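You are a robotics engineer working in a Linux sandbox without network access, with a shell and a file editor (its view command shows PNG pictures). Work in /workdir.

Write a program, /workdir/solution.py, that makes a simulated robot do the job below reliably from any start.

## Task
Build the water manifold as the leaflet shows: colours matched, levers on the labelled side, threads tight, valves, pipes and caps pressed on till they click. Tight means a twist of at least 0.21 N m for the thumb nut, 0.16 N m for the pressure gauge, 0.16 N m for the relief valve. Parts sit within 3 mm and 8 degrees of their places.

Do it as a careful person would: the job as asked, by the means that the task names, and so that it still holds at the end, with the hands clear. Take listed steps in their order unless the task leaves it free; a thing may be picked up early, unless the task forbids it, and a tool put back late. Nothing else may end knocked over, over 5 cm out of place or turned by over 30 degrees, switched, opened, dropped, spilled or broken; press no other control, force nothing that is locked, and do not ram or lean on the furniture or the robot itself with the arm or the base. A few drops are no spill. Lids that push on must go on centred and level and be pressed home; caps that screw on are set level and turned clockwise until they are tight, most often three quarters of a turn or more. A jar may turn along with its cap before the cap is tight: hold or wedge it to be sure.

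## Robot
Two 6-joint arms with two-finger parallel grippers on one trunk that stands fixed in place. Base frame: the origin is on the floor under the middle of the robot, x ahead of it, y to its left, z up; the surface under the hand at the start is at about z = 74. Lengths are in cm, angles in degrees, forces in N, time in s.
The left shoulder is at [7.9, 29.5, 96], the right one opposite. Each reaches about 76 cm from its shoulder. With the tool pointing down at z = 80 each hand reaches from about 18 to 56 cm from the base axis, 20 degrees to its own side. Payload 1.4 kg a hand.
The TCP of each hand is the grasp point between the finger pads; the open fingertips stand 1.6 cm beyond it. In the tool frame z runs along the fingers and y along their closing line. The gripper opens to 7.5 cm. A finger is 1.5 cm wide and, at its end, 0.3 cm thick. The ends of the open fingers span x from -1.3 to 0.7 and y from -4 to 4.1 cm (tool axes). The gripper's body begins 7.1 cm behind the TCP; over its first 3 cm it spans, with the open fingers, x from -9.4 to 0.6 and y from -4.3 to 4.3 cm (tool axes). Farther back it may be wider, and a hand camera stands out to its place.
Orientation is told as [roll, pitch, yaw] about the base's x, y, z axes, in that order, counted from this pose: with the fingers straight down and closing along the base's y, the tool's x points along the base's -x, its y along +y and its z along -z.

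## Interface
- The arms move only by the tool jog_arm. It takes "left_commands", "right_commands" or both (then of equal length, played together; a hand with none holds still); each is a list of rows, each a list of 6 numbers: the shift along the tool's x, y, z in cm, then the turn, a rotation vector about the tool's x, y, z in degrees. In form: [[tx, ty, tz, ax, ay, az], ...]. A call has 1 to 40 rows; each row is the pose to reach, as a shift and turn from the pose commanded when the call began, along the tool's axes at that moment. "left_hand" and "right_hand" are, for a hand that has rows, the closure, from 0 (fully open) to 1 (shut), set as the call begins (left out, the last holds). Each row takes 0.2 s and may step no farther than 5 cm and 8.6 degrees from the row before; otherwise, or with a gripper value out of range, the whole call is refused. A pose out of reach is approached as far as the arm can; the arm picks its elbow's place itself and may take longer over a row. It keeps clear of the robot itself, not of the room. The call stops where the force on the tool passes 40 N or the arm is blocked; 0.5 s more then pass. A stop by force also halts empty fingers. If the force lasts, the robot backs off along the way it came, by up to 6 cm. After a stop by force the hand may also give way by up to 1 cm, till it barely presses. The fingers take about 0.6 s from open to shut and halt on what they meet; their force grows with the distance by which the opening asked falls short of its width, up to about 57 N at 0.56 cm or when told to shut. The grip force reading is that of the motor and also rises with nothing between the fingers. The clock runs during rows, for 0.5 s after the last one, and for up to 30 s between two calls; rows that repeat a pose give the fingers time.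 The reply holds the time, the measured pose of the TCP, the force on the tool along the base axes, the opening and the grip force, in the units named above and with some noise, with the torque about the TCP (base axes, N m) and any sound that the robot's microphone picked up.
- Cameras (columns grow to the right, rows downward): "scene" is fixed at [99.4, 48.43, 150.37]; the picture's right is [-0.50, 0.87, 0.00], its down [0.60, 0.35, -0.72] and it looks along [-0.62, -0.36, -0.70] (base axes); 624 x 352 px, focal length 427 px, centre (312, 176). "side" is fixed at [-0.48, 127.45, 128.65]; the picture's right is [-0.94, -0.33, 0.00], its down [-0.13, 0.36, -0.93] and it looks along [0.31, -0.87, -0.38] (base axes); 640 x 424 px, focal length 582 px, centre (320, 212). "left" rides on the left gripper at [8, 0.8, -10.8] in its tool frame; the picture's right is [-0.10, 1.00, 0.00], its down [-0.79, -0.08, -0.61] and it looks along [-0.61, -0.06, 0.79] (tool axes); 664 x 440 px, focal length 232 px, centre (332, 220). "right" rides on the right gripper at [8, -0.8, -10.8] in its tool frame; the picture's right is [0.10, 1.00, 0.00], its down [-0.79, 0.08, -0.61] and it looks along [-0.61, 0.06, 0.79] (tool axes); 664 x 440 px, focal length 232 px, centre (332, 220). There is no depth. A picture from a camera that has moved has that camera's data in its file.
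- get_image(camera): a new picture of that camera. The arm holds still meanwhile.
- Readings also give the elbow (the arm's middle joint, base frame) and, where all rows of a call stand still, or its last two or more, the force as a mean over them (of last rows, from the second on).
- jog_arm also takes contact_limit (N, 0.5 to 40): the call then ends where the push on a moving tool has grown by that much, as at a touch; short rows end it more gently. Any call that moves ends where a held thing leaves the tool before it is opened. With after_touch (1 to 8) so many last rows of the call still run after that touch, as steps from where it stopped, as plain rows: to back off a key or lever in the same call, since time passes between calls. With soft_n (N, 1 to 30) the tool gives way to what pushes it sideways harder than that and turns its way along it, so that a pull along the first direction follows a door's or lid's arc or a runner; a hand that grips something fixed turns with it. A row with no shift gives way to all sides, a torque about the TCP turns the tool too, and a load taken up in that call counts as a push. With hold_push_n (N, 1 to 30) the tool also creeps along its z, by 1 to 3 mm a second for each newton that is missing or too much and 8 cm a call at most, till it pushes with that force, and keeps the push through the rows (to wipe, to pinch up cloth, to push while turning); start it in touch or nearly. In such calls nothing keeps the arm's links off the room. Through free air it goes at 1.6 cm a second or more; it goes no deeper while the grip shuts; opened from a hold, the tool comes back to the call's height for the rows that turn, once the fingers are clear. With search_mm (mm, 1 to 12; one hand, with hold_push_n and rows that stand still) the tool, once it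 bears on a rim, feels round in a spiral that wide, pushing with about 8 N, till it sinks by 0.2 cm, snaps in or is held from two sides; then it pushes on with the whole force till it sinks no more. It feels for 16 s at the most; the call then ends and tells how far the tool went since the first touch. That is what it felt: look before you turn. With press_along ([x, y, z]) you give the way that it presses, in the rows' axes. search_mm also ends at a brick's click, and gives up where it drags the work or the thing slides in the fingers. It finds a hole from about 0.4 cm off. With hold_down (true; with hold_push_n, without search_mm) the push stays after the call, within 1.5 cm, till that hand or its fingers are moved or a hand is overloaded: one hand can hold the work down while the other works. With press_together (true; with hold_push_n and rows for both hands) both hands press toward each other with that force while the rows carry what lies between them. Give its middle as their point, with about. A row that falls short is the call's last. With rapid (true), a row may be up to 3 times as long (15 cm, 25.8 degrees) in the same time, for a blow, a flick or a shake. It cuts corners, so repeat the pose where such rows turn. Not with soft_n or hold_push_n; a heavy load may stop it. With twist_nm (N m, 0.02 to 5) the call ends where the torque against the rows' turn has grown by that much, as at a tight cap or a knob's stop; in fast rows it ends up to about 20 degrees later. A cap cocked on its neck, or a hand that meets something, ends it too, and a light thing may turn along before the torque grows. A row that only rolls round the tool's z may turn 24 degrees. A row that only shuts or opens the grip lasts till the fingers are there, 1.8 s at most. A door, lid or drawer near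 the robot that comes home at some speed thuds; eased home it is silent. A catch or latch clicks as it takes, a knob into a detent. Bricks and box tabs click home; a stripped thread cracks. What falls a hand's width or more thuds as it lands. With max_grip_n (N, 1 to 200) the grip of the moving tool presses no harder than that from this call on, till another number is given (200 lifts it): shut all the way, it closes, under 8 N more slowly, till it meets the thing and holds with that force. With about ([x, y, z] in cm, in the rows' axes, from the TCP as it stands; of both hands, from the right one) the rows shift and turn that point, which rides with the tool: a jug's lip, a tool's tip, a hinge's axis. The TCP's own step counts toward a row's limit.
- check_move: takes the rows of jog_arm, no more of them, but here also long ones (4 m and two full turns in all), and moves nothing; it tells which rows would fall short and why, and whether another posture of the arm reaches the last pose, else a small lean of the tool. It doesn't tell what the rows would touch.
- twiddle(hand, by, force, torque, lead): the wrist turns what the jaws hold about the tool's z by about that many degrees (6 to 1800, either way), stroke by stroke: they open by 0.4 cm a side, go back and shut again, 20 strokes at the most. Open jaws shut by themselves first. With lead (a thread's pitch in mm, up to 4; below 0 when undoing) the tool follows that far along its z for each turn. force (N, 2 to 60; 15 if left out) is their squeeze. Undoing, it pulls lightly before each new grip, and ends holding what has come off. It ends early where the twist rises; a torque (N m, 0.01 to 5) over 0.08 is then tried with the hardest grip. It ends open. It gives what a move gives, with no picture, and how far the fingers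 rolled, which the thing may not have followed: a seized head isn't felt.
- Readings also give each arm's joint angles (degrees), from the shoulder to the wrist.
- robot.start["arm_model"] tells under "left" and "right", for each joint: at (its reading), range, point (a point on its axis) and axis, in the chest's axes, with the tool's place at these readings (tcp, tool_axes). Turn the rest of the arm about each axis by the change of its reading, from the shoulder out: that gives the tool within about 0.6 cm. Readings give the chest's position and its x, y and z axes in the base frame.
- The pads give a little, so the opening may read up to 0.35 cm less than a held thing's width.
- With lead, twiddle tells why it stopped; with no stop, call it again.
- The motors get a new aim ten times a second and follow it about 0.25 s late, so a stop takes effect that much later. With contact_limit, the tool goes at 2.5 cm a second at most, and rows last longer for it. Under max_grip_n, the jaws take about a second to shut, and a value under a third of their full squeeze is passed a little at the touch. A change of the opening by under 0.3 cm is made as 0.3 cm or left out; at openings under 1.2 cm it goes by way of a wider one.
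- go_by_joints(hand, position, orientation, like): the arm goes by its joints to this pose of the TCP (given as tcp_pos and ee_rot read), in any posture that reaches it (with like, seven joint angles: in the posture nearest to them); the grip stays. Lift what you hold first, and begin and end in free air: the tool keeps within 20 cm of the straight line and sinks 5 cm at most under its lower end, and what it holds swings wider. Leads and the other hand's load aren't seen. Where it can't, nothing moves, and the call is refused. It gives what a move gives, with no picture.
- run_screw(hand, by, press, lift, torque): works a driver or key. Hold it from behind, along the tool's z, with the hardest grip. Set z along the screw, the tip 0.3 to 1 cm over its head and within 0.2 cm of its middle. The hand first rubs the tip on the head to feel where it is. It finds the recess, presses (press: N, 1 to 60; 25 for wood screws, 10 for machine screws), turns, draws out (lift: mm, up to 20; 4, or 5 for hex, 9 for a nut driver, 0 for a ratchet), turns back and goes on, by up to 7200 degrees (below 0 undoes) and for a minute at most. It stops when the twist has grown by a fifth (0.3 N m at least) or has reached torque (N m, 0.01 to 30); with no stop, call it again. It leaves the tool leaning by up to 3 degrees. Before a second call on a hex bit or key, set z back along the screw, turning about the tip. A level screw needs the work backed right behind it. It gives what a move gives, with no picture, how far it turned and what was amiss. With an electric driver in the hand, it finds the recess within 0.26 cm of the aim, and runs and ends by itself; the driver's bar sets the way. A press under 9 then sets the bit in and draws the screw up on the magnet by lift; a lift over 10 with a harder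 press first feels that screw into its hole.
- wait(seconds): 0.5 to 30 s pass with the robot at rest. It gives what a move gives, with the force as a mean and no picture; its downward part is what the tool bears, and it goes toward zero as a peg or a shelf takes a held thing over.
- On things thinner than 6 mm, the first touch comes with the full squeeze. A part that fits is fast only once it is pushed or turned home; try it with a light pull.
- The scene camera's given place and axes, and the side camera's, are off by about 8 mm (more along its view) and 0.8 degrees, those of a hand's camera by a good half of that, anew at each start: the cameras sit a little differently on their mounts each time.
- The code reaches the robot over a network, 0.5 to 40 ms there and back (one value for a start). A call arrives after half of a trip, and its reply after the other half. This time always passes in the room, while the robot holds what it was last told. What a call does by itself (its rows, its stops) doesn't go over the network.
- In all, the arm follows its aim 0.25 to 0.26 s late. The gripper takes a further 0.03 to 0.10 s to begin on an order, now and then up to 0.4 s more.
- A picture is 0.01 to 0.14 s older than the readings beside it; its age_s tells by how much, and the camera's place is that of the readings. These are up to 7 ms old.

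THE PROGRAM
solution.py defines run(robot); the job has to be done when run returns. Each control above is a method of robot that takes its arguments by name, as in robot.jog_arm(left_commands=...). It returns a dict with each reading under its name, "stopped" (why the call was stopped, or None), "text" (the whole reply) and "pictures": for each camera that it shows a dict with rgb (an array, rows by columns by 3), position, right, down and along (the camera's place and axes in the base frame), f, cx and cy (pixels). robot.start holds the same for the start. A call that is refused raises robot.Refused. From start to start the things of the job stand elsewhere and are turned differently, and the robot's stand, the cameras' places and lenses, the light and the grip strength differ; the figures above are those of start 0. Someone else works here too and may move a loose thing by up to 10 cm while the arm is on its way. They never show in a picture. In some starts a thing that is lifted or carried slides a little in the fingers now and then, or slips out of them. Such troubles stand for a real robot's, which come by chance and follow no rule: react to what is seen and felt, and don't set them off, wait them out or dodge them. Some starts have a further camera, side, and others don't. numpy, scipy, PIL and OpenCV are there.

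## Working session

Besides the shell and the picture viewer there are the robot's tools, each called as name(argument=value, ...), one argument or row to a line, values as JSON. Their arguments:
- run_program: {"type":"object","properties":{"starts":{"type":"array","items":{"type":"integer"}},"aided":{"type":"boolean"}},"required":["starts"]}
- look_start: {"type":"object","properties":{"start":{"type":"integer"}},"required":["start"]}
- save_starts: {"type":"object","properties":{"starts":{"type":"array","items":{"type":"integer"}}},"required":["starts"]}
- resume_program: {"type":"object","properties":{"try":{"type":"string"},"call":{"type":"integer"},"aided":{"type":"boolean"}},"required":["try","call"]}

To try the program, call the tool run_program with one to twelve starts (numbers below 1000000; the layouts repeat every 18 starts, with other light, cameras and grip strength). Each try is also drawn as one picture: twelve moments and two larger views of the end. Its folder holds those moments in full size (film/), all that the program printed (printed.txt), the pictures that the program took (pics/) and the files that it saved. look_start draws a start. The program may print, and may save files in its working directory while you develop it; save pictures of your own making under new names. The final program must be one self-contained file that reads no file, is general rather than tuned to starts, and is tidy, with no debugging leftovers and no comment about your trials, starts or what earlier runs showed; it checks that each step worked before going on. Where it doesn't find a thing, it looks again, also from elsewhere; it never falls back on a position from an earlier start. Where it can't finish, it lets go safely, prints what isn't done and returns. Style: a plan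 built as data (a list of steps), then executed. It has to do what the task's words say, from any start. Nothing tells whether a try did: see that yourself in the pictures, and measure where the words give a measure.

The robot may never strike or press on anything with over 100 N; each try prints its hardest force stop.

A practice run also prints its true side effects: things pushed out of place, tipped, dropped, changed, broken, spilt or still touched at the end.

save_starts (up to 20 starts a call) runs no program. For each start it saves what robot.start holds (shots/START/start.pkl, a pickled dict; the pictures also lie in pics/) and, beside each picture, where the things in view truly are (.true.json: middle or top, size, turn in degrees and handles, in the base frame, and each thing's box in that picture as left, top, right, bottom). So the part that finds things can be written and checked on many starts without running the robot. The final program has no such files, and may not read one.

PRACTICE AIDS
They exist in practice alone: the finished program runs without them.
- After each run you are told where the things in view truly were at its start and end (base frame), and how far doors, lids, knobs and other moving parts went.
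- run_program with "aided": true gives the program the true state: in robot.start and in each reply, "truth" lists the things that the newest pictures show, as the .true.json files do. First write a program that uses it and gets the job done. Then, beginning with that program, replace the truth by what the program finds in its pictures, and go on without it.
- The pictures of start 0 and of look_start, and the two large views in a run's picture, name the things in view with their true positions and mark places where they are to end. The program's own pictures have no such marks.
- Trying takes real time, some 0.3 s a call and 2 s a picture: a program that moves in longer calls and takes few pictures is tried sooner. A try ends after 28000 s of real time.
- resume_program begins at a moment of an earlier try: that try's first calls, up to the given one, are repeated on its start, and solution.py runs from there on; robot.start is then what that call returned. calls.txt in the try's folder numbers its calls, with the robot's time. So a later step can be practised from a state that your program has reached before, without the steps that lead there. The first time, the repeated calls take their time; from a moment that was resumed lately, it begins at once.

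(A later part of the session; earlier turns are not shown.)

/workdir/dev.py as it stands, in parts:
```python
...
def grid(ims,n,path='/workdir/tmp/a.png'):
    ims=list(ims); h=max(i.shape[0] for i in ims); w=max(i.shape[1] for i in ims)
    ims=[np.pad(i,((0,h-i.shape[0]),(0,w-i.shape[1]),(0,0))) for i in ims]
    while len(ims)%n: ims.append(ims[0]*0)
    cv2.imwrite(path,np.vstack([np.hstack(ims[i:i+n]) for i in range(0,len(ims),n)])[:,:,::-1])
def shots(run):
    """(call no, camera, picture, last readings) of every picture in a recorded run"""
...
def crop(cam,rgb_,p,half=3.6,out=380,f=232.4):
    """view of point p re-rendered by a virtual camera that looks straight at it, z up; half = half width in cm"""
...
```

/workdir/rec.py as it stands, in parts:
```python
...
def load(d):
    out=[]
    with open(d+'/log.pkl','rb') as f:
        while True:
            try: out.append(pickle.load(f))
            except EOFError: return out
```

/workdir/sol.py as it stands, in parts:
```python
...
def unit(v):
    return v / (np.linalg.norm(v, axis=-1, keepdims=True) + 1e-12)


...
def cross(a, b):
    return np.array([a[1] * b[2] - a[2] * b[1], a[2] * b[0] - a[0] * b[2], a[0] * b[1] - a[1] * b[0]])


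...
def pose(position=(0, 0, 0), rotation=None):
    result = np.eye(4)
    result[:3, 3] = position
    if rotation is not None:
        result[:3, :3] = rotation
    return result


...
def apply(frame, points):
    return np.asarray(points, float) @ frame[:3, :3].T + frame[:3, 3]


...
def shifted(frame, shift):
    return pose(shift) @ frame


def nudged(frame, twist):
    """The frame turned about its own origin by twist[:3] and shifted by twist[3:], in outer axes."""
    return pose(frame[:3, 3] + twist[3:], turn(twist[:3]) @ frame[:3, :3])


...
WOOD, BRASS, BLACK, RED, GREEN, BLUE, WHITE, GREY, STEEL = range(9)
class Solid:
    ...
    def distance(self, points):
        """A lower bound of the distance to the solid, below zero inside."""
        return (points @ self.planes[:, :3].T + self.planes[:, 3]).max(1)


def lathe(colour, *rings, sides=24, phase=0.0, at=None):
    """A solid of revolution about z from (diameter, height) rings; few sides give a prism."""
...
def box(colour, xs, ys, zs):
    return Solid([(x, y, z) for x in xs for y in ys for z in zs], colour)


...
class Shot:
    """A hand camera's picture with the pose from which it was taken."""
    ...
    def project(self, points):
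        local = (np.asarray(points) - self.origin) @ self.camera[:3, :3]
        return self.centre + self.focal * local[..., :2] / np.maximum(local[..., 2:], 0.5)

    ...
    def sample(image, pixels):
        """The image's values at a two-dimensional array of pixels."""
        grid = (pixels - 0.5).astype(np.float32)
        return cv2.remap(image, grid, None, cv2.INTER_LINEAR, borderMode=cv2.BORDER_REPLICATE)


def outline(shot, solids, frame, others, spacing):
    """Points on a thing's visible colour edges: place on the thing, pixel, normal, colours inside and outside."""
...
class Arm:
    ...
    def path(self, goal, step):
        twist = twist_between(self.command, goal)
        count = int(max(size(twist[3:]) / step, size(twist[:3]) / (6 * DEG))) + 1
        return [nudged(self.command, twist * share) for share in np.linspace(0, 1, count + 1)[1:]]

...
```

```bash
cd /workdir && cat src/40_arm.py src/50_motion.py src/60_world.py
```

```text
# ---------------------------------------------------------------- arm geometry and calibration

class Chain:
    """Forward and inverse kinematics of one arm as its motors tell them."""

    JOINTS = [0, 1, 3, 4, 5, 6]
    MASSES = np.array([0.0, 1.4, 1.0, 0.45, 0.4, 0.7])

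    def __init__(self, model, chest):
        def of(key):
            return np.array(model[key], float)[self.JOINTS]
        self.rest, self.limits = of("at") * DEG, of("range") * DEG
        self.points, self.axes = of("point") + chest, unit(of("axis"))
        self.tool = pose(np.array(model["tcp"]) + chest, turn(rotvec_of(np.array(model["tool_axes"]).T)))
        self.wrist = self.points[4] + self.axes[4] * (self.axes[4] @ (self.points[5] - self.points[4]))
        self.wrist_in_tool = apply(inverse(self.tool), self.wrist)

    def forward(self, joints):
        """The tool's pose, and each joint's axis and a point on it."""
        frame, axes, points = np.eye(4), [], []
        for axis, point, angle in zip(self.axes, self.points, joints - self.rest):
            axes.append(frame[:3, :3] @ axis)
            points.append(frame[:3, :3] @ point + frame[:3, 3])
            frame = frame @ swing(axis * angle, point)
        return frame @ self.tool, np.array(axes), np.array(points)

    def weight_torques(self, tool, axes, points):
        ends = np.vstack([points[1:], tool[:3, 3]])
        centres = np.vstack([(points[:3] + ends[:3]) / 2, ends[3:5], (points[5] + ends[5]) / 2])
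        moments = np.cumsum((self.MASSES[:, None] * centres)[::-1], 0)[::-1]
        levers = moments - np.cumsum(self.MASSES[::-1])[::-1, None] * points
        return 0.0981 * (axes[:, 1] * levers[:, 0] - axes[:, 0] * levers[:, 1])

    def backward(self, tool):
        """Joint angles for a pose, elbow up; None where the arm is too short."""
        axes, points = self.axes, self.points
        pitch = axes[1]
        base = angle_about(axes[0], self.wrist - points[0], apply(tool, self.wrist_in_tool) - points[0])
        flat = swing(-base * axes[0], points[0]) @ tool
        change = flat[:3, :3] @ self.tool[:3, :3].T
        roll_axis = change @ axes[5]
        side_axis = cross(pitch, roll_axis) * np.sign(cross(pitch, axes[5]) @ axes[4])
        bend = angle_about(pitch, axes[4], side_axis)
        bent = turn(bend * pitch)
        span = apply(flat, self.wrist_in_tool) + bent @ (points[3] - self.wrist) - points[1]
        upper, lower = points[2] - points[1], points[3] - points[2]
        cosine = (span @ span - upper @ upper - lower @ lower) / (2 * size(upper) * size(lower))
        if abs(cosine) >= 1:
            return None
        elbow = math.acos(cosine) - angle_about(pitch, upper, lower)
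        shoulder = angle_about(pitch, upper + turn(elbow * pitch) @ lower, span)
        side = angle_about(bent @ axes[4], bent @ axes[5], roll_axis)
        roll = angle_about(roll_axis, bent @ turn(side * axes[4]) @ axes[4], change @ axes[4])
        return wrap(self.rest + [base, shoulder, elbow, bend - shoulder - elbow, side, roll])

    def margin(self, joints):
        return min((joints - self.limits[:, 0]).min(), (self.limits[:, 1] - joints).min())


class Calibration:
    """Where the hand camera truly is, given what the motors tell.

    The unknowns are the pose of the arm's foot, the joints' zero errors, their sag under weight and the
    camera's pose on the last link. They are fitted to the views of the mounting plate.
    """

    PRIOR = np.r_[0, -1.0 * DEG, 0, 0, 0, -0.4, np.zeros(4), np.array([0, 0.1, 0.4, 1.5]) * DEG, np.zeros(6)]
    SPREAD = np.r_[np.array([0.6, 0.8, 1.0]) * DEG, 1.2, 1.2, 0.6, np.array([1.2, 1.0, 2.5, 2.5]) * DEG,
                   np.array([0.05, 0.08, 0.2, 0.6]) * DEG, np.array([0.6, 0.6, 4.0]) * DEG, 0.6, 0.6, 0.6]
    JITTER = np.array([0.09, 0.03, 0.03, 0.04, 0.04, 0.04]) * DEG
    PLAY = 0.11 * DEG

    def __init__(self, chain):
        self.chain, self.values, self.views = chain, self.PRIOR.copy(), []
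        self.covariance = np.diag(self.SPREAD ** 2)

    def arm_error(self, joints, slack=0.0):
        """The rigid motion from the told pose of the last link to the true one."""
        values = self.values
        told, axes, points = self.chain.forward(joints)
        sag = self.chain.weight_torques(told, axes, points)[1:5] * values[10:14]
        true = self.chain.forward(joints + np.r_[slack, values[6:10] + sag, 0])[0]
        return pose(values[3:6]) @ swing(values[:3], self.chain.points[0]) @ true @ inverse(told)

    def mount_error(self, told_lens):
        """The camera's true pose in the told axes of the tool."""
        return nudged(told_lens, self.values[14:])

    def camera(self, joints, slack, told_tool, told_lens):
        return self.arm_error(joints, slack) @ told_tool @ self.mount_error(told_lens)

    def sensitivity(self, joints, camera):
        """The camera's twist for each unknown, and the covariance that the joints' play adds."""
        tool, axes, points = self.chain.forward(joints)
        at, none = camera[:3, 3], np.zeros((3, 3))
        by_joint = np.c_[axes, np.cross(axes, at - points)]
        weights = self.chain.weight_torques(tool, axes, points)[1:5, None]
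        rows = np.vstack([np.c_[np.eye(3), np.cross(np.eye(3), at - points[0])], np.c_[none, np.eye(3)],
                          by_joint[1:5], by_joint[1:5] * weights,
                          np.c_[tool[:3, :3].T, none], np.c_[none, tool[:3, :3].T]])
        play = by_joint.T @ np.diag(self.JITTER ** 2) @ by_joint
        return rows.T, play + np.diag([0.03 * DEG] * 3 + [0.02] * 3) ** 2

    def uncertainty(self, joints, camera):
        slopes, play = self.sensitivity(joints, camera)
        return slopes @ self.covariance @ slopes.T + play

    def learn(self, told, camera, information):
        """Adds a measured camera pose and fits the unknowns anew."""
        slopes, play = self.sensitivity(told[0], camera)
        weight = np.linalg.inv(np.linalg.inv(information + 1e-3 * np.eye(6)) + play)
        self.views.append((told, camera, slopes, weight))
        for _ in range(3):
            normal = np.diag(self.SPREAD ** -2.0)
            pull = normal @ (self.PRIOR - self.values)
            for view, seen, slopes, weight in self.views:
                miss = twist_between(self.camera(*view), seen)
                trust = 1.0 if seen is camera and _ == 0 else 1 / (1 + miss @ weight @ miss / 40)
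                normal = normal + trust * slopes.T @ weight @ slopes
                pull = pull + trust * slopes.T @ weight @ miss
            self.covariance = np.linalg.inv(normal)
            self.values = self.values + self.covariance @ pull


# ---------------------------------------------------------------- moving and looking with one arm

OPEN = 7.5


class Arm:
    """One arm with its hand camera. Poses are true ones unless they are called told."""

    def __init__(self, robot, side):
        self.robot, self.side, self.sign = robot, side, 1 if side == "left" else -1
        self.chain = Chain(robot.start["arm_model"][side], np.array(robot.start["chest position"]))
        self.calibration = Calibration(self.chain)
        self.joints, self.slack = None, 0.0
        self.take(robot.start)
        self.take(robot.wait(seconds=1))
        self.command = self.told
        picture = robot.get_image(camera=side)["pictures"][side]
        self.told_lens = inverse(self.told) @ self.told_camera(picture)
        self.lens = self.told_lens
        self.wood = np.median(picture["rgb"][20:150].reshape(-1, 3), 0)

    @staticmethod
    def told_camera(picture):
        axes = np.c_[picture["right"], picture["down"], picture["along"]]
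        return pose(picture["position"], turn(rotvec_of(axes)))

    def take(self, reply):
        def reading(name):
            return np.array(reply[f"{self.side}_{name}"], float)
        rotation = Rotation.from_euler("xyz", reading("ee_rot"), degrees=True).as_matrix()
        self.told = pose(reading("tcp_pos"), rotation @ TOOL_DOWN)
        joints = self.chain.backward(self.told)
        if joints is None or abs(joints / DEG - reading("joint angles")[Chain.JOINTS]).max() > 1:
            joints = reading("joint angles")[Chain.JOINTS] * DEG
        if self.joints is not None:
            self.slack = float(np.clip(self.slack - joints[0] + self.joints[0], -Calibration.PLAY, Calibration.PLAY))
        self.joints, self.width, self.force = joints, float(reading("width")), reading("ft_force")
        self.reply = reply
        return reply

    @property
    def tool(self):
        return self.calibration.camera(self.joints, self.slack, self.told, self.told_lens) @ inverse(self.lens)

    def solve(self, tool):
        """The joints and the told pose that put the tool at a true pose; None where it is out of reach."""
        link = tool @ self.lens @ inverse(self.calibration.mount_error(self.told_lens))
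        told = inverse(self.calibration.arm_error(self.joints)) @ link
        for last in (False, False, True):
            joints = self.chain.backward(told)
            if joints is None or last:
                return None if joints is None else (joints, told)
            told = inverse(self.calibration.arm_error(joints)) @ link

    def margin(self, tool):
        """How far the joints stay from their limits at a pose; below zero where it cannot be reached."""
        solution = self.solve(tool)
        return -1.0 if solution is None else self.chain.margin(solution[0])

    def reach(self, tool):
        solution = self.solve(tool)
        if solution is None or self.chain.margin(solution[0]) < 0:
            raise Trouble(f"the {self.side} arm cannot reach {tool[:3, 3].round(1)}")
        return solution

    def play(self, poses, width=None, **options):
        """Runs through told poses, one a row. Gives the last reply."""
        for first in range(0, len(poses), 40):
            batch = [inverse(self.command) @ told for told in poses[first:first + 40]]
            rows = [[*map(float, step[:3, 3]), *map(float, rotvec_of(step[:3, :3]) / DEG)] for step in batch]
            if width is not None:
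                options[f"{self.side}_hand"] = float(np.clip(1 - width / OPEN, 0, 1))
            reply = self.take(self.robot.jog_arm(**{f"{self.side}_commands": rows}, **options))
            last = poses[first + len(batch) - 1]
            self.command = pose(last[:3, 3], turn(rotvec_of(last[:3, :3])))
            if reply["stopped"] or "hold_push_n" in options or "soft_n" in options:
                self.command = self.told
                break
        return reply

    def travel(self, tool, width=None):
        """Goes to a pose through free air, along the joints' shortest way."""
        goal, told = self.reach(tool)
        start = self.chain.backward(self.command)
        start = self.joints if start is None or abs(start - self.joints).max() > 10 * DEG else start
        count = int(abs(goal - start).max() / (8 * DEG)) + 1
        while True:
            shares = np.linspace(0, 1, count + 1)[1:]
            poses = [self.chain.forward(start + (goal - start) * (s + s * s * (3 - 2 * s)) / 2)[0] for s in shares]
            poses[-1] = told
            steps = np.array([twist_between(a, b) for a, b in zip([self.command] + poses, poses)])
            if count > 150 or (np.linalg.norm(steps[:, :3], axis=1).max() < 8 * DEG
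                               and np.linalg.norm(steps[:, 3:], axis=1).max() < 4):
                break
            count += 1 + count // 5
        for first in range(0, len(poses), 20):
            self.expect_free(self.play(poses[first:first + 20], width))

    def path(self, goal, step):
        twist = twist_between(self.command, goal)
        count = int(max(size(twist[3:]) / step, size(twist[:3]) / (6 * DEG))) + 1
        return [nudged(self.command, twist * share) for share in np.linspace(0, 1, count + 1)[1:]]

    def line(self, tool, step=2.0, width=None, **options):
        """Goes straight to a pose."""
        return self.play(self.path(self.reach(tool)[1], step), width, **options)

    def shift(self, by, step=2.0, width=None, **options):
        return self.play(self.path(shifted(self.command, by), step), width, **options)

    def expect_free(self, reply):
        if reply["stopped"]:
            raise Trouble(f"the {self.side} arm was stopped: {reply['stopped']}")

    def settle(self, tool, within=0.06, height=0.15, rounds=8):
        """Nudges the soft arm till it rests at a pose."""
        for _ in range(rounds):
            miss = twist_between(self.tool, tool)
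            if size(miss[3:5]) < within and abs(miss[5]) < height and size(miss[:3]) < 0.8 * DEG:
                return True
            miss[3:] *= min(1.0, 1.0 / (size(miss[3:]) + 1e-9))
            miss[:3] *= min(0.6, 3 * DEG / (size(miss[:3]) + 1e-9))
            self.play([nudged(self.command, 0.8 * miss)])
        return False

    def look(self):
        self.take(self.robot.wait(seconds=0.5))
        picture = self.robot.get_image(camera=self.side)["pictures"][self.side]
        told = (self.joints, self.slack, self.told_camera(picture) @ inverse(self.told_lens), self.told_lens)
        hand = [(solids, inverse(self.lens) @ frame) for solids, frame in hand_bodies(self.width)]
        return Shot(picture, self.calibration.camera(*told), self.wood, hand, told)


# ---------------------------------------------------------------- the plate as the landmark

def table_map(shot, channels, height, origin, shape, cell):
    """Some colours' odds on a level grid; rows run along x, columns along y. Unseen cells are NaN."""
    xs, ys = np.meshgrid(*(origin[k] + cell * np.arange(shape[k]) for k in (0, 1)), indexing="ij")
    points = np.dstack([xs, ys, np.full(shape, height)])
    pixels = shot.project(points)
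    values = shot.sample(np.ascontiguousarray(shot.odds[..., channels].sum(-1)), pixels)
    hidden = np.isfinite(cast(shot.fingers(), shot.origin, shot.rays(pixels.reshape(-1, 2)))[0]).reshape(shape)
    return np.where(shot.inside(pixels) & ~hidden, values, np.nan)


def search_plate(shot):
    """The plate's rough pose from one picture, or None."""
    origin, cell = np.array([10.0, -50.0]), 0.5
    grey = np.nan_to_num(table_map(shot, [GREY], TABLE + PLATE_TOP, origin, (120, 200), cell) - 0.5)
    xs, ys = np.meshgrid(*[cell * np.arange(-42, 43)] * 2, indexing="ij")
    best = (0.3, None)
    for yaw in np.arange(-90, 90, 3) * DEG:
        across, along = xs * math.cos(yaw) + ys * math.sin(yaw), ys * math.cos(yaw) - xs * math.sin(yaw)
        out = np.maximum(abs(across) - PLATE_WIDTH / 2, abs(along) - PLATE_LENGTH / 2)
        kernel = (out < 0) / (out < 0).sum() - ((out > 0) & (out < 2)) / ((out > 0) & (out < 2)).sum()
        score = cv2.filter2D(grey, -1, kernel, borderType=cv2.BORDER_CONSTANT)
        if score.max() > best[0]:
            cells = np.array(np.unravel_index(score.argmax(), score.shape))
            best = (score.max(), pose([*(origin + cell * cells), TABLE], turn(yaw * Z)))
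    return best[1]


def sight_plate(arm, shot, plate, others=(), guess=None):
    """Corrects a picture's pose by the plate's edges. Gives the fit, or None if they are not where they should be."""
    spread = arm.calibration.uncertainty(shot.told[0], shot.camera)
    doubt = 4 * math.sqrt(np.trace(spread[:3, :3]) + np.trace(spread[3:, 3:]) / 400) * shot.focal
    reaches = [reach for reach in (25, 16, 10, 6) if reach < doubt] + [6, 4, 2.5, 1.5]
    spread = carried(4 * spread, shot.origin, plate[:3, 3])
    fit = refine([shot], PLATE, plate if guess is None else guess, spread, others, reaches, spacing=5)
    if fit.hits < 30 or fit.share < 0.5:
        return None
    change = carried(np.linalg.inv(fit.information + 1e-3 * np.eye(6)), fit.frame[:3, 3], shot.origin)
    shot.camera = plate @ inverse(fit.frame) @ shot.camera
    fit.information = np.linalg.inv(change)
    return fit
```

```bash
cd /workdir && cat solution.py dev.py rec.py
```

```text
import sys; sys.path.insert(0,'/workdir')
import rec, pickle
from sol import *
np.set_printoptions(precision=2,suppress=True,linewidth=170)
LOG=open('dbg.txt','w')
def log(*a): print(*a,file=LOG,flush=True)
def aim(arm,target,dist,yaw,pitch,roll=0,row=150):
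    """tool pose that shows target in the middle column at the given row"""
    T=tool_pose([0,0,0],yaw*DEG,pitch*DEG,roll*DEG); C=T@arm.lens
    d=C[:3,:3]@unit(np.array([0,(row-220)/232.4,1])); return shifted(T,np.array(target)-dist*d-C[:3,3])
def run(robot):
    robot=rec.Rec(robot)
    truth=robot.start['truth']
    plate=pose([*truth[0]['centre'][:2],74])
    arms=[Arm(robot,s) for s in('left','right')]
    saved=[]
    for arm in arms: arm.travel(tool_pose([28,arm.sign*36,97]))
    for arm in arms:
        c=plate[:3,3]; s=arm.sign
        for k,(dy,dist,yaw,pitch,roll) in enumerate([(4,28,-20,-10,0),(4,26,0,-20,0),(5,27,50,0,0),(5,25,-70,-10,0),(6,22,0,0,15),(0,24,0,-10,-20),(-8,22,-20,-25,0),(10,22,20,-25,0),(8,30,-80,-10,0),(0,19,0,0,0)]):
            T=aim(arm,c+[0,dy*s,0],dist,yaw*s,pitch,roll*s)
            if arm.margin(T)<2*DEG: log('skip',k); continue
            arm.travel(T); sh=arm.look(); before=sh.camera
            g=search_plate(sh) if k==0 else None
            if g is not None: log('found',g[:3,3],heading(g)/DEG)
            f=sight_plate(arm,sh,plate,guess=g)
            if f is None: log('no fit',k); continue
            arm.calibration.learn(sh.told,sh.camera,f.information)
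            d=twist_between(before,sh.camera); log(arm.side,k,f.hits,round(f.share,2),d[:3]/DEG,d[3:])
        # close-ups
        done=set()
        things=[t for t in truth if (t['centre'][1]>c[1])==(s>0) and t['name']!='mounting plate']
        tg=[(t['name'],t['centre']) for t in things]
        if s<0: tg+=[('gauge',[c[0]-19.5,c[1]-27,77]),('relief',[c[0]-13,c[1]-41,76]),('end',[30.8,-11,76]),('mid',[29,3,76]),('stud',[c[0],c[1]-15,77])]
        else: tg+=[('inlet',[27,15,76]),('stud',[c[0],c[1]+15,77])]
        for name,p in tg:
            key=(name.split()[-1],round(p[2]))
            if key in done: continue
            done.add(key)
            for yaw,pitch in((0,0),(0,-25),(60,-20),(-60,-20),(100,-10),(-100,-10)):
                T=aim(arm,p,17,yaw,pitch,row=120)
                T[2,3]=max(T[2,3],84.5 if s<0 else 82.5)
                if arm.margin(T)<2*DEG or (T@arm.lens)[0,3]<18: continue
                arm.travel(T); sh=arm.look(); log('shot',robot.n,name,yaw,pitch)
                saved.append((name,p,arm.side,sh.camera,sh.rgb.astype('u1'),sh.told))
        arm.travel(tool_pose([28,s*36,97]))
    # fingers seen by the other hand
    L,R=arms
    for w in(3.0,):
        L.travel(tool_pose([40,c[1]+8,90]),width=w)
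        for yaw,pitch,dist in((90,-45,24),(70,-45,24),(50,-45,24),(90,-60,24)):
            T=aim(R,[41,c[1]+8,92],dist,yaw,pitch,row=150)
            if R.margin(T)<2*DEG: log('skip',yaw); continue
            R.travel(T); sh=R.look(); sl=L.look(); saved.append(('finger',L.tool,'right',sh.camera,sh.rgb.astype('u1'),sh.told))
    pickle.dump((saved,[a.calibration.values for a in arms],[a.told_lens for a in arms]),open('saved.pkl','wb'))
import numpy as np, json, cv2, pickle
def loadpic(path):
    d=json.load(open(path.replace('.png','.json'))); d={k:(np.array(v) if isinstance(v,list) else v) for k,v in d.items()}
    d['rgb']=cv2.imread(path)[:,:,::-1].copy(); return d
def ray(c,u,v):
    d=c['along']+c['right']*(u-c['cx'])/c['f']+c['down']*(v-c['cy'])/c['f']; return d/np.linalg.norm(d)
def hit(c,u,v,z):
    d=ray(c,u,v); return c['position']+d*(z-c['position'][2])/d[2]
def tri(obs):
    A=np.zeros((3,3));b=np.zeros(3)
    for c,u,v in obs:
        d=ray(c,u,v);M=np.eye(3)-np.outer(d,d);A+=M;b+=M@c['position']
    return np.linalg.solve(A,b)
def proj(c,P):
    P=np.atleast_2d(P)-c['position']; z=P@c['along']
    return np.stack([c['cx']+c['f']*(P@c['right'])/z, c['cy']+c['f']*(P@c['down'])/z],-1)
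def grid(ims,n,path='/workdir/tmp/a.png'):
    ims=list(ims); h=max(i.shape[0] for i in ims); w=max(i.shape[1] for i in ims)
    ims=[np.pad(i,((0,h-i.shape[0]),(0,w-i.shape[1]),(0,0))) for i in ims]
    while len(ims)%n: ims.append(ims[0]*0)
    cv2.imwrite(path,np.vstack([np.hstack(ims[i:i+n]) for i in range(0,len(ims),n)])[:,:,::-1])
def shots(run):
    """(call no, camera, picture, last readings) of every picture in a recorded run"""
    import rec
    out=[];last=None
    import glob,os
    files={}
    for f in sorted(glob.glob(run+'/pics/*.png'),key=lambda f:int(os.path.basename(f).split('_')[0])):
        files.setdefault(os.path.basename(f)[:-4].split('_')[1],[]).append(f)
    for cam in files:
        k=sum(cam in r['pictures'] for n,name,kw,r in rec.load(run)); files[cam]=files[cam][-k:] if k else []
    for n,name,kw,r in rec.load(run):
        if 'left_tcp_pos' in r: last=r
        for cam,p in r['pictures'].items():
            p=dict(p); p['path']=files[cam].pop(0); p['truth']=r.get('truth'); out.append((n,cam,p,last))
    return out
def rgb(p): return cv2.imread(p['path'])[:,:,::-1].copy()
def crop(cam,rgb_,p,half=3.6,out=380,f=232.4):
    """view of point p re-rendered by a virtual camera that looks straight at it, z up; half = half width in cm"""
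    o=cam[:3,3]; d=np.array(p)-o; dist=np.linalg.norm(d); z=d/dist; x=np.cross(z,[0,0,1]); x/=np.linalg.norm(x); y=np.cross(z,x)
    V=np.eye(4); V[:3,:3]=np.c_[x,y,z]; V[:3,3]=o; F=out/2/half*dist
    u,v=np.meshgrid(np.arange(out)+.5-out/2,np.arange(out)+.5-out/2); r=np.dstack([u/F,v/F,np.ones_like(u)])@(cam[:3,:3].T@V[:3,:3]).T
    im=cv2.remap(rgb_,(332-.5+f*r[...,0]/r[...,2]).astype('f4'),(220-.5+f*r[...,1]/r[...,2]).astype('f4'),cv2.INTER_CUBIC)
    def pj(P):
        Q=(np.atleast_2d(P)-o)@V[:3,:3]; return out/2-.5+F*Q[:,:2]/Q[:,2:]
    return np.ascontiguousarray(im),pj
"""Recording wrapper used while developing."""
import pickle, numpy as np
class Rec:
    def __init__(s, robot):
        s.r=robot; s.Refused=robot.Refused; s.start=robot.start; s.f=open('log.pkl','wb'); s.n=0
        s.dump('start',{},robot.start)
    def dump(s,name,kw,r):
        r=dict(r)
        r['pictures']={c:{k:v for k,v in p.items() if k!='rgb'} for c,p in r.get('pictures',{}).items()}
        pickle.dump((s.n,name,kw,r),s.f); s.f.flush()
    def __getattr__(s,name):
        fn=getattr(s.r,name)
        def call(**kw):
            s.n+=1
            try: r=fn(**kw)
            except s.Refused as e:
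                pickle.dump((s.n,name,kw,{'refused':str(e),'pictures':{}}),s.f); raise
            s.dump(name,kw,r); return r
        return call
def load(d):
    out=[]
    with open(d+'/log.pkl','rb') as f:
        while True:
            try: out.append(pickle.load(f))
            except EOFError: return out
```

View /workdir/start0/pics/000_scene.png

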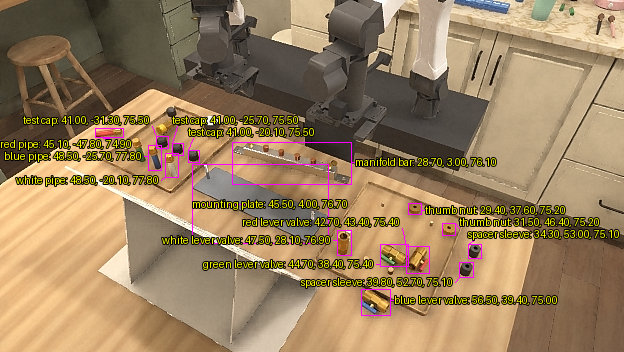

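```bash
cd /workdir && ls runs tmp shots/0 shots/0/pics; python3 -c "
import json
for t in json.load(open('shots/0/pics/'+sorted(__import__('os').listdir('shots/0/pics'))[2])): print(t)
" | cut -c1-300
```

```text
runs:
002_start0
003_start0
004_start0
004_start1
004_start2
005_start0
006_start0
007_start1
008_start0

shots/0:
pics
start.pkl

shots/0/pics:
000_left.json
000_left.png
000_left.true.json
000_right.json
000_right.png
000_right.true.json
000_scene.json
000_scene.png
000_scene.true.json
000_side.json
000_side.png
000_side.true.json

tmp:
a.png
capture.py
left.png
m0.png
m1.png
m2.png
right.png
scene.png
side.png
time_s
things
```

```bash
cd /workdir && python3 -c "
import json
for t in json.load(open('shots/0/pics/000_scene.true.json'))['things']: print(t)
" | cut -c1-300; cat > tmp/v1.py <<'E'
import sys; sys.path.insert(0,'/workdir')
import pickle,numpy as np,cv2,dev
S,cal,lens=pickle.load(open('/workdir/runs/008_start0/saved.pkl','rb'))
idx=[int(a) for a in sys.argv[2:]]
half=float(sys.argv[1])
ims=[]
for i in idx:
    n,p,side,cam,rgb,told=S[i]
    im,pj=dev.crop(cam,rgb,p,half,330)
    cv2.putText(im,str(i),(4,16),0,.6,(255,0,255),2)
    ims.append(im)
dev.grid(ims,4)
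E
python3 tmp/v1.py 3.6 10 11 12 13 15 16 17 18 34 35 46 47
```

```text
{'name': 'mounting plate', 'centre': [45.5, 4.0, 76.7], 'size': [33.6, 9.0, 5.5], 'yaw': -90.0, 'tilt': 0, 'foot_top_z': [74.0, 79.5], 'box': [192, 164, 328, 243]}
{'name': 'manifold bar', 'centre': [28.7, 3.0, 76.1], 'size': [33.2, 5.2, 4.3], 'yaw': -82.0, 'tilt': 0, 'foot_top_z': [74.0, 78.3], 'box': [232, 142, 351, 184]}
{'name': 'spacer sleeve', 'centre': [34.3, 53.0, 75.1], 'size': [2.2, 2.2, 2.2], 'yaw': -124.0, 'tilt': 0, 'foot_top_z': [74.0, 76.2], 'box': [468, 244, 481, 258]}
{'name': 'spacer sleeve', 'centre': [39.8, 52.7, 75.1], 'size': [2.2, 2.2, 2.2], 'yaw': 149.0, 'tilt': 0, 'foot_top_z': [74.0, 76.2], 'box': [459, 262, 473, 277]}
{'name': 'thumb nut', 'centre': [31.5, 46.4, 75.2], 'size': [2.8, 2.8, 1.6], 'yaw': -84.0, 'tilt': 0, 'foot_top_z': [74.4, 76.0], 'box': [442, 223, 455, 235]}
{'name': 'thumb nut', 'centre': [29.4, 37.6, 75.2], 'size': [2.8, 2.8, 1.6], 'yaw': 178.0, 'tilt': 0, 'foot_top_z': [74.4, 76.0], 'box': [408, 203, 421, 214]}
{'name': 'blue lever valve', 'centre': [56.5, 39.4, 75.0], 'size': [2.4, 3.5, 5.0], 'yaw': -8.0, 'tilt': 90, 'foot_top_z': [73.4, 76.6], 'box': [361, 289, 390, 315]}
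{'name': 'blue pipe', 'centre': [48.5, -25.7, 77.8], 'size': [2.3, 2.0, 6.9], 'yaw': -90.0, 'tilt': 0, 'foot_top_z': [74.4, 81.3], 'box': [148, 145, 161, 170]}
{'name': 'test cap', 'centre': [41.0, -20.1, 75.5], 'size': [2.7, 2.7, 2.2], 'yaw': -90.0, 'tilt': 0, 'foot_top_z': [74.4, 76.6], 'box': [188, 150, 199, 162]}
{'name': 'red lever valve', 'centre': [42.7, 43.4, 75.4], 'size': [2.4, 3.5, 5.0], 'yaw': 85.0, 'tilt': 90, 'foot_top_z': [73.8, 77.0], 'box': [406, 246, 429, 273]}
{'name': 'red pipe', 'centre': [45.1, -47.8, 74.9], 'size': [2.3, 2.0, 6.9], 'yaw': -139.0, 'tilt': 88, 'foot_top_z': [73.8, 76.1], 'box': [95, 128, 123, 137]}
{'name': 'test cap', 'centre': [41.0, -25.7, 75.5], 'size': [2.7, 2.7, 2.2], 'yaw': -90.0, 'tilt': 0, 'foot_top_z': [74.4, 76.6], 'box': [172, 143, 183, 155]}
{'name': 'white lever valve', 'centre': [47.5, 28.1, 76.9], 'size': [2.4, 3.5, 5.0], 'yaw': -90.0, 'tilt': 0, 'foot_top_z': [74.4, 79.4], 'box': [337, 230, 351, 255]}
{'name': 'white pipe', 'centre': [48.5, -20.1, 77.8], 'size': [2.3, 2.0, 6.9], 'yaw': -90.0, 'tilt': 0, 'foot_top_z': [74.4, 81.3], 'box': [165, 153, 178, 177]}
{'name': 'test cap', 'centre': [41.0, -31.3, 75.5], 'size': [2.7, 2.7, 2.2], 'yaw': -90.0, 'tilt': 0, 'foot_top_z': [74.4, 76.6], 'box': [156, 136, 168, 148]}
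{'name': 'green lever valve', 'centre': [44.7, 38.4, 75.4], 'size': [2.4, 3.5, 5.0], 'yaw': -9.0, 'tilt': 90, 'foot_top_z': [73.8, 77.0], 'box': [380, 244, 408, 266]}
```

View /workdir/tmp/a.png

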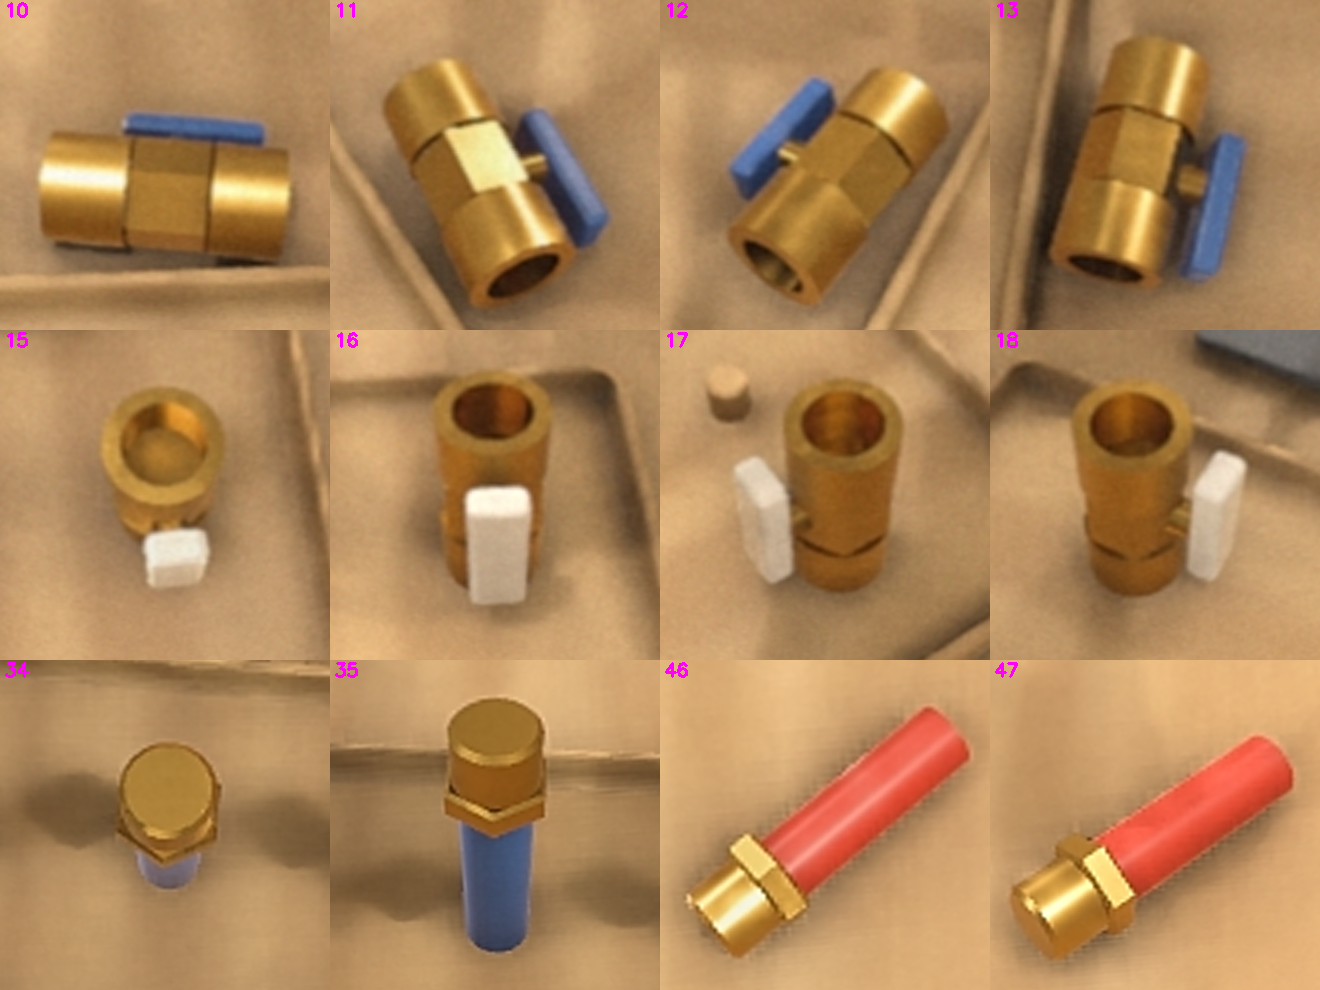

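```bash
cd /workdir && python3 tmp/v1.py 2.2 0 1 5 6 40 41 25 26 && cp tmp/a.png tmp/b.png && python3 tmp/v1.py 5 51 52 53 54 56 57 58 59 21 22 62 63
```

```text
(no output)
```

View /workdir/tmp/b.png

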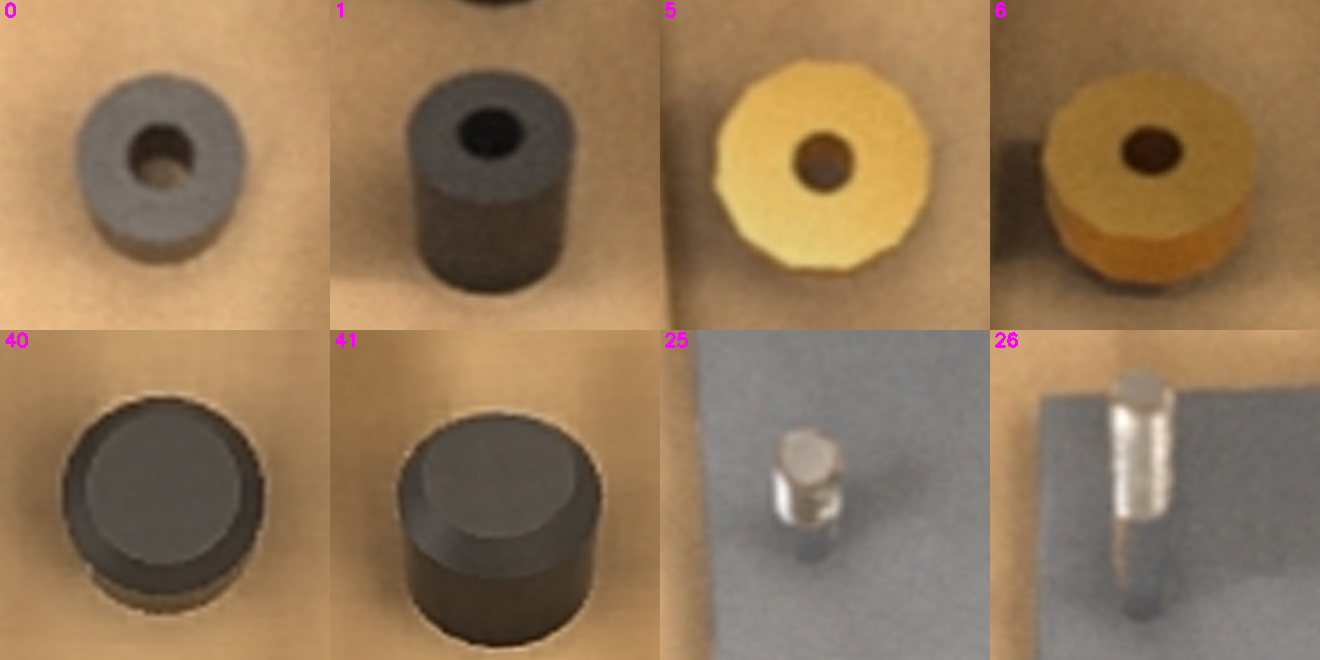

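View /workdir/tmp/a.png

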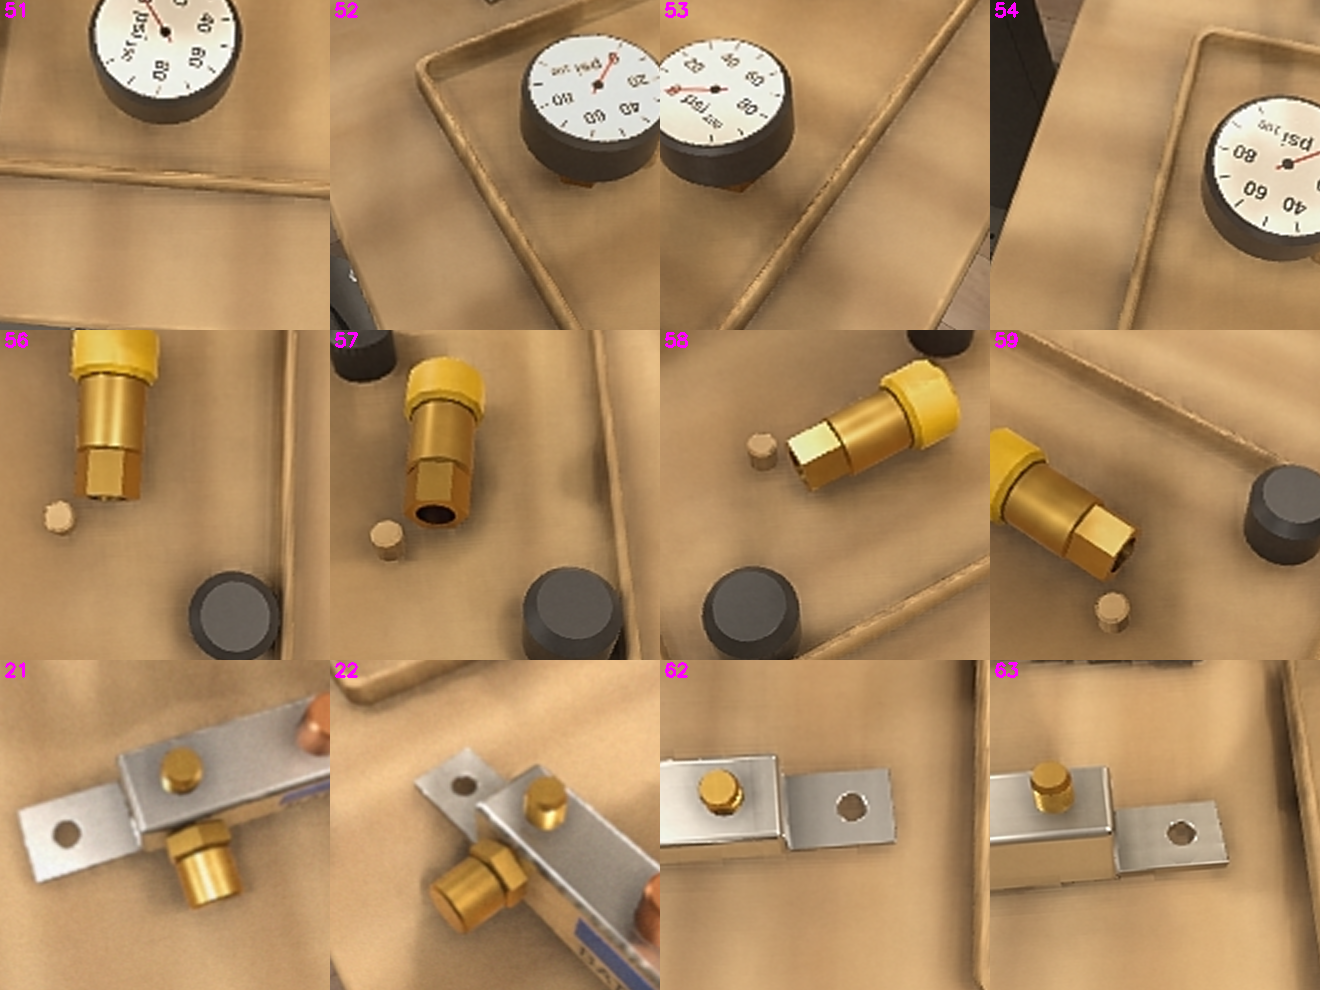

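```bash
cd /workdir && cat > geo.py <<'E'
"""offline: fit parametric models to saved close-ups using plain gradient edges"""
import sys; sys.path.insert(0,'/workdir')
import pickle,numpy as np,cv2,dev
from sol import *
from scipy.optimize import least_squares
np.set_printoptions(precision=3,suppress=True,linewidth=170)
S,cal,lens=pickle.load(open('/workdir/runs/008_start0/saved.pkl','rb'))
def shot(i):
    n,p,side,cam,rgb,told=S[i]
    return Shot(dict(rgb=rgb,f=232.4,cx=332,cy=220),cam.copy(),np.array([200.,160,115]))
def plain_edges(shot,pixels,normals,reach):
    offsets=np.arange(-reach-2,reach+2.01,0.25)
    lines=pixels[:,None]+offsets[None,:,None]*normals[:,None]
    rgb=ndimage.gaussian_filter1d(shot.sample(shot.rgb,lines),2.4,axis=1)
    g=np.linalg.norm(np.gradient(rgb,axis=1),axis=-1)*4
    pk=(g>=np.roll(g,1,1))&(g>np.roll(g,-1,1))&(abs(offsets)<=reach)
    b=(g*pk*(1-.5*(offsets/reach)**2)).argmax(1).clip(1,len(offsets)-2); r=np.arange(len(b))
    f=offsets[b]+0.125*(g[r,b-1]-g[r,b+1])/np.minimum(g[r,b-1]-2*g[r,b]+g[r,b+1],-1e-6)
    return np.where(pk[r,b]&(g[r,b]>5),f,np.nan)
def support(sh,solids,frame,which,pix,nrm):
    out=np.zeros(len(pix))
    for k,s in enumerate(solids):
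        m=which==k
        if m.any(): out[m]=(nrm[m]@sh.project(apply(frame,s.corners)).T).max(1)-(pix[m]*nrm[m]).sum(1)
    return out
def marks(sh,solids,frame,reach):
    P,N,W=[],[],[]
    pts,pix,nrm,a,b=outline(sh,solids,frame,[],1.5)
    # which solid: nearest support
    d=np.array([abs((nrm@sh.project(apply(frame,s.corners)).T).max(1)-(pix*nrm).sum(1))+10*np.maximum(s.distance(pts)-.01,0) for s in solids])
    which=d.argmin(0)
    if reach is None: return which,pix,nrm
    o=plain_edges(sh,pix,nrm,reach); g=np.isfinite(o)
    return which[g],(pix+o[:,None]*nrm)[g],nrm[g]
def fit(model,par,views,free=None,sig=0.15):
    """views: list of (frame, posesigma(6), [indices]); par dict"""
    keys=list(free or par); frames=[v[0] for v in views]; shots=[[shot(i) for i in v[2]] for v in views]
    x=np.r_[[par[k] for k in keys],np.zeros(6*len(views)),np.zeros(3*sum(map(len,shots)))]; x0=x.copy()
    sg=np.r_[[sig]*len(keys),np.concatenate([v[1] for v in views]),[0.06]*(3*sum(map(len,shots)))]
    def unpack(x):
        p=dict(par); p.update(zip(keys,x)); sol=model(**p); out=[]; j=len(keys)+6*len(views)
        for k,f in enumerate(frames):
            F=nudged(f,x[len(keys)+6*k:][:6])
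            for sh in shots[k]: out.append((sh,shifted(F,x[j:j+3]))); j+=3
        return p,sol,out
    for reach in(6,4,2.5,1.5):
        p,sol,out=unpack(x); M=[marks(sh,sol,F,reach) for sh,F in out]
        def res(x):
            p,sol,out=unpack(x)
            r=np.concatenate([support(sh,sol,F,*m) for (sh,F),m in zip(out,M)]); s=max(reach/5,.35)
            return np.r_[np.sign(r)*np.sqrt(np.log1p((r/s)**2))*.6,(x-x0)/sg]
        R=least_squares(res,x,diff_step=None,x_scale=sg,max_nfev=6); x=R.x
    p,sol,out=unpack(x); sd=np.sqrt(np.diag(np.linalg.inv(R.jac.T@R.jac)))
    print({k:(round(float(p[k]),3),round(float(s),3)) for k,s in zip(keys,sd)})
    for k,f in enumerate(frames):
        F=nudged(f,x[len(keys)+6*k:][:6]); print(' pose',F[:3,3],'x',F[:3,0],'z',F[:3,2])
    return p,sol,out
def show(sol,out,half,mid,n=4,size=330):
    ims=[]
    for sh,F in out:
        im,pj=dev.crop(sh.camera,sh.rgb.astype('u1'),apply(F,mid),half,size)
        pts=outline(sh,sol,F,[],1.0)[0]
        for q in pj(apply(F,pts)): cv2.circle(im,tuple(int(round(v*8)) for v in q),5,(0,255,255),-1,cv2.LINE_AA,3)
        ims.append(im)
    return ims
def lying(centre,axis,side,mid):
    z=unit(np.array(axis,float)); x=unit(np.array(side,float)-z*(z@side)); R=np.c_[x,np.cross(z,x),z]
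    return pose(np.array(centre)-R@[0,0,mid],R)
UP=np.array([1e-4,1e-4,.5,.4,.4,.1]); ANY=np.array([.1,.1,.3,.4,.4,.2])
E
cat > tmp/g1.py <<'E'
from geo import *
def valve(d,L,hexd,h0,h1,l0,l1,lw,z0,z1,hole):
    return [lathe(BRASS,(d,0),(d,L)),lathe(BRASS,(hexd,h0),(hexd,h1),sides=6,phase=np.pi/2),box(BLUE,(-l1,-l0),(-lw/2,lw/2),(z0,z1))]
par=dict(d=2.2,L=5.0,hexd=2.4,h0=1.7,h1=3.3,l0=1.8,l1=2.3,lw=1.1,z0=1.6,z1=4.5,hole=1.5)
a=np.radians(-8-90)
views=[(pose([48.1,28.1,74.4]),UP,[15,16,17,18,19,20])]
ims=[]
for sgn in(1,):
    F=lying([55.9,39.5,75.1],[-.139,-.99,0],[-.99,.139,.25],2.5)
    views.append((F,ANY,[10,11,12,13,14]))
p,sol,out=fit(valve,par,views)
dev.grid(show(sol,out[:4]+out[6:10],3.6,[0,0,2.5]),4)
E
time PYTHONPATH=. python3 tmp/g1.py
```

```text
Traceback (most recent call last):
  File "/workdir/tmp/g1.py", line 1, in <module>
    from geo import *
  File "/workdir/geo.py", line 3, in <module>
    import pickle,numpy as np,cv2,dev
ModuleNotFoundError: No module named 'cv2'

real	0m0.139s
user	0m0.205s
sys	0m0.024s
```

```bash
cd /workdir && echo $PYTHONPATH; cat > py <<'E'
#!/bin/bash
PYTHONPATH=/workdir:$PYTHONPATH OMP_NUM_THREADS=1 OPENBLAS_NUM_THREADS=1 exec python3 "$@"
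E
chmod +x py; time ./py tmp/g1.py
```

```text
{'d': (2.351, 0.007), 'L': (5.026, 0.014), 'hexd': (2.281, 0.014), 'h0': (1.628, 0.145), 'h1': (3.3, 0.15), 'l0': (1.648, 0.007), 'l1': (2.247, 0.007), 'lw': (1.157, 0.009), 'z0': (1.393, 0.011), 'z1': (4.522, 0.014), 'hole': (1.5, 0.15)}
 pose [47.965 28.117 74.096] x [ 1.    -0.009 -0.   ] z [ 0. -0.  1.]
 pose [56.37  41.931 74.802] x [-0.95  0.14  0.28] z [-0.148 -0.989 -0.009]
real	0m3.730s
user	0m3.389s
sys	0m0.277s
```

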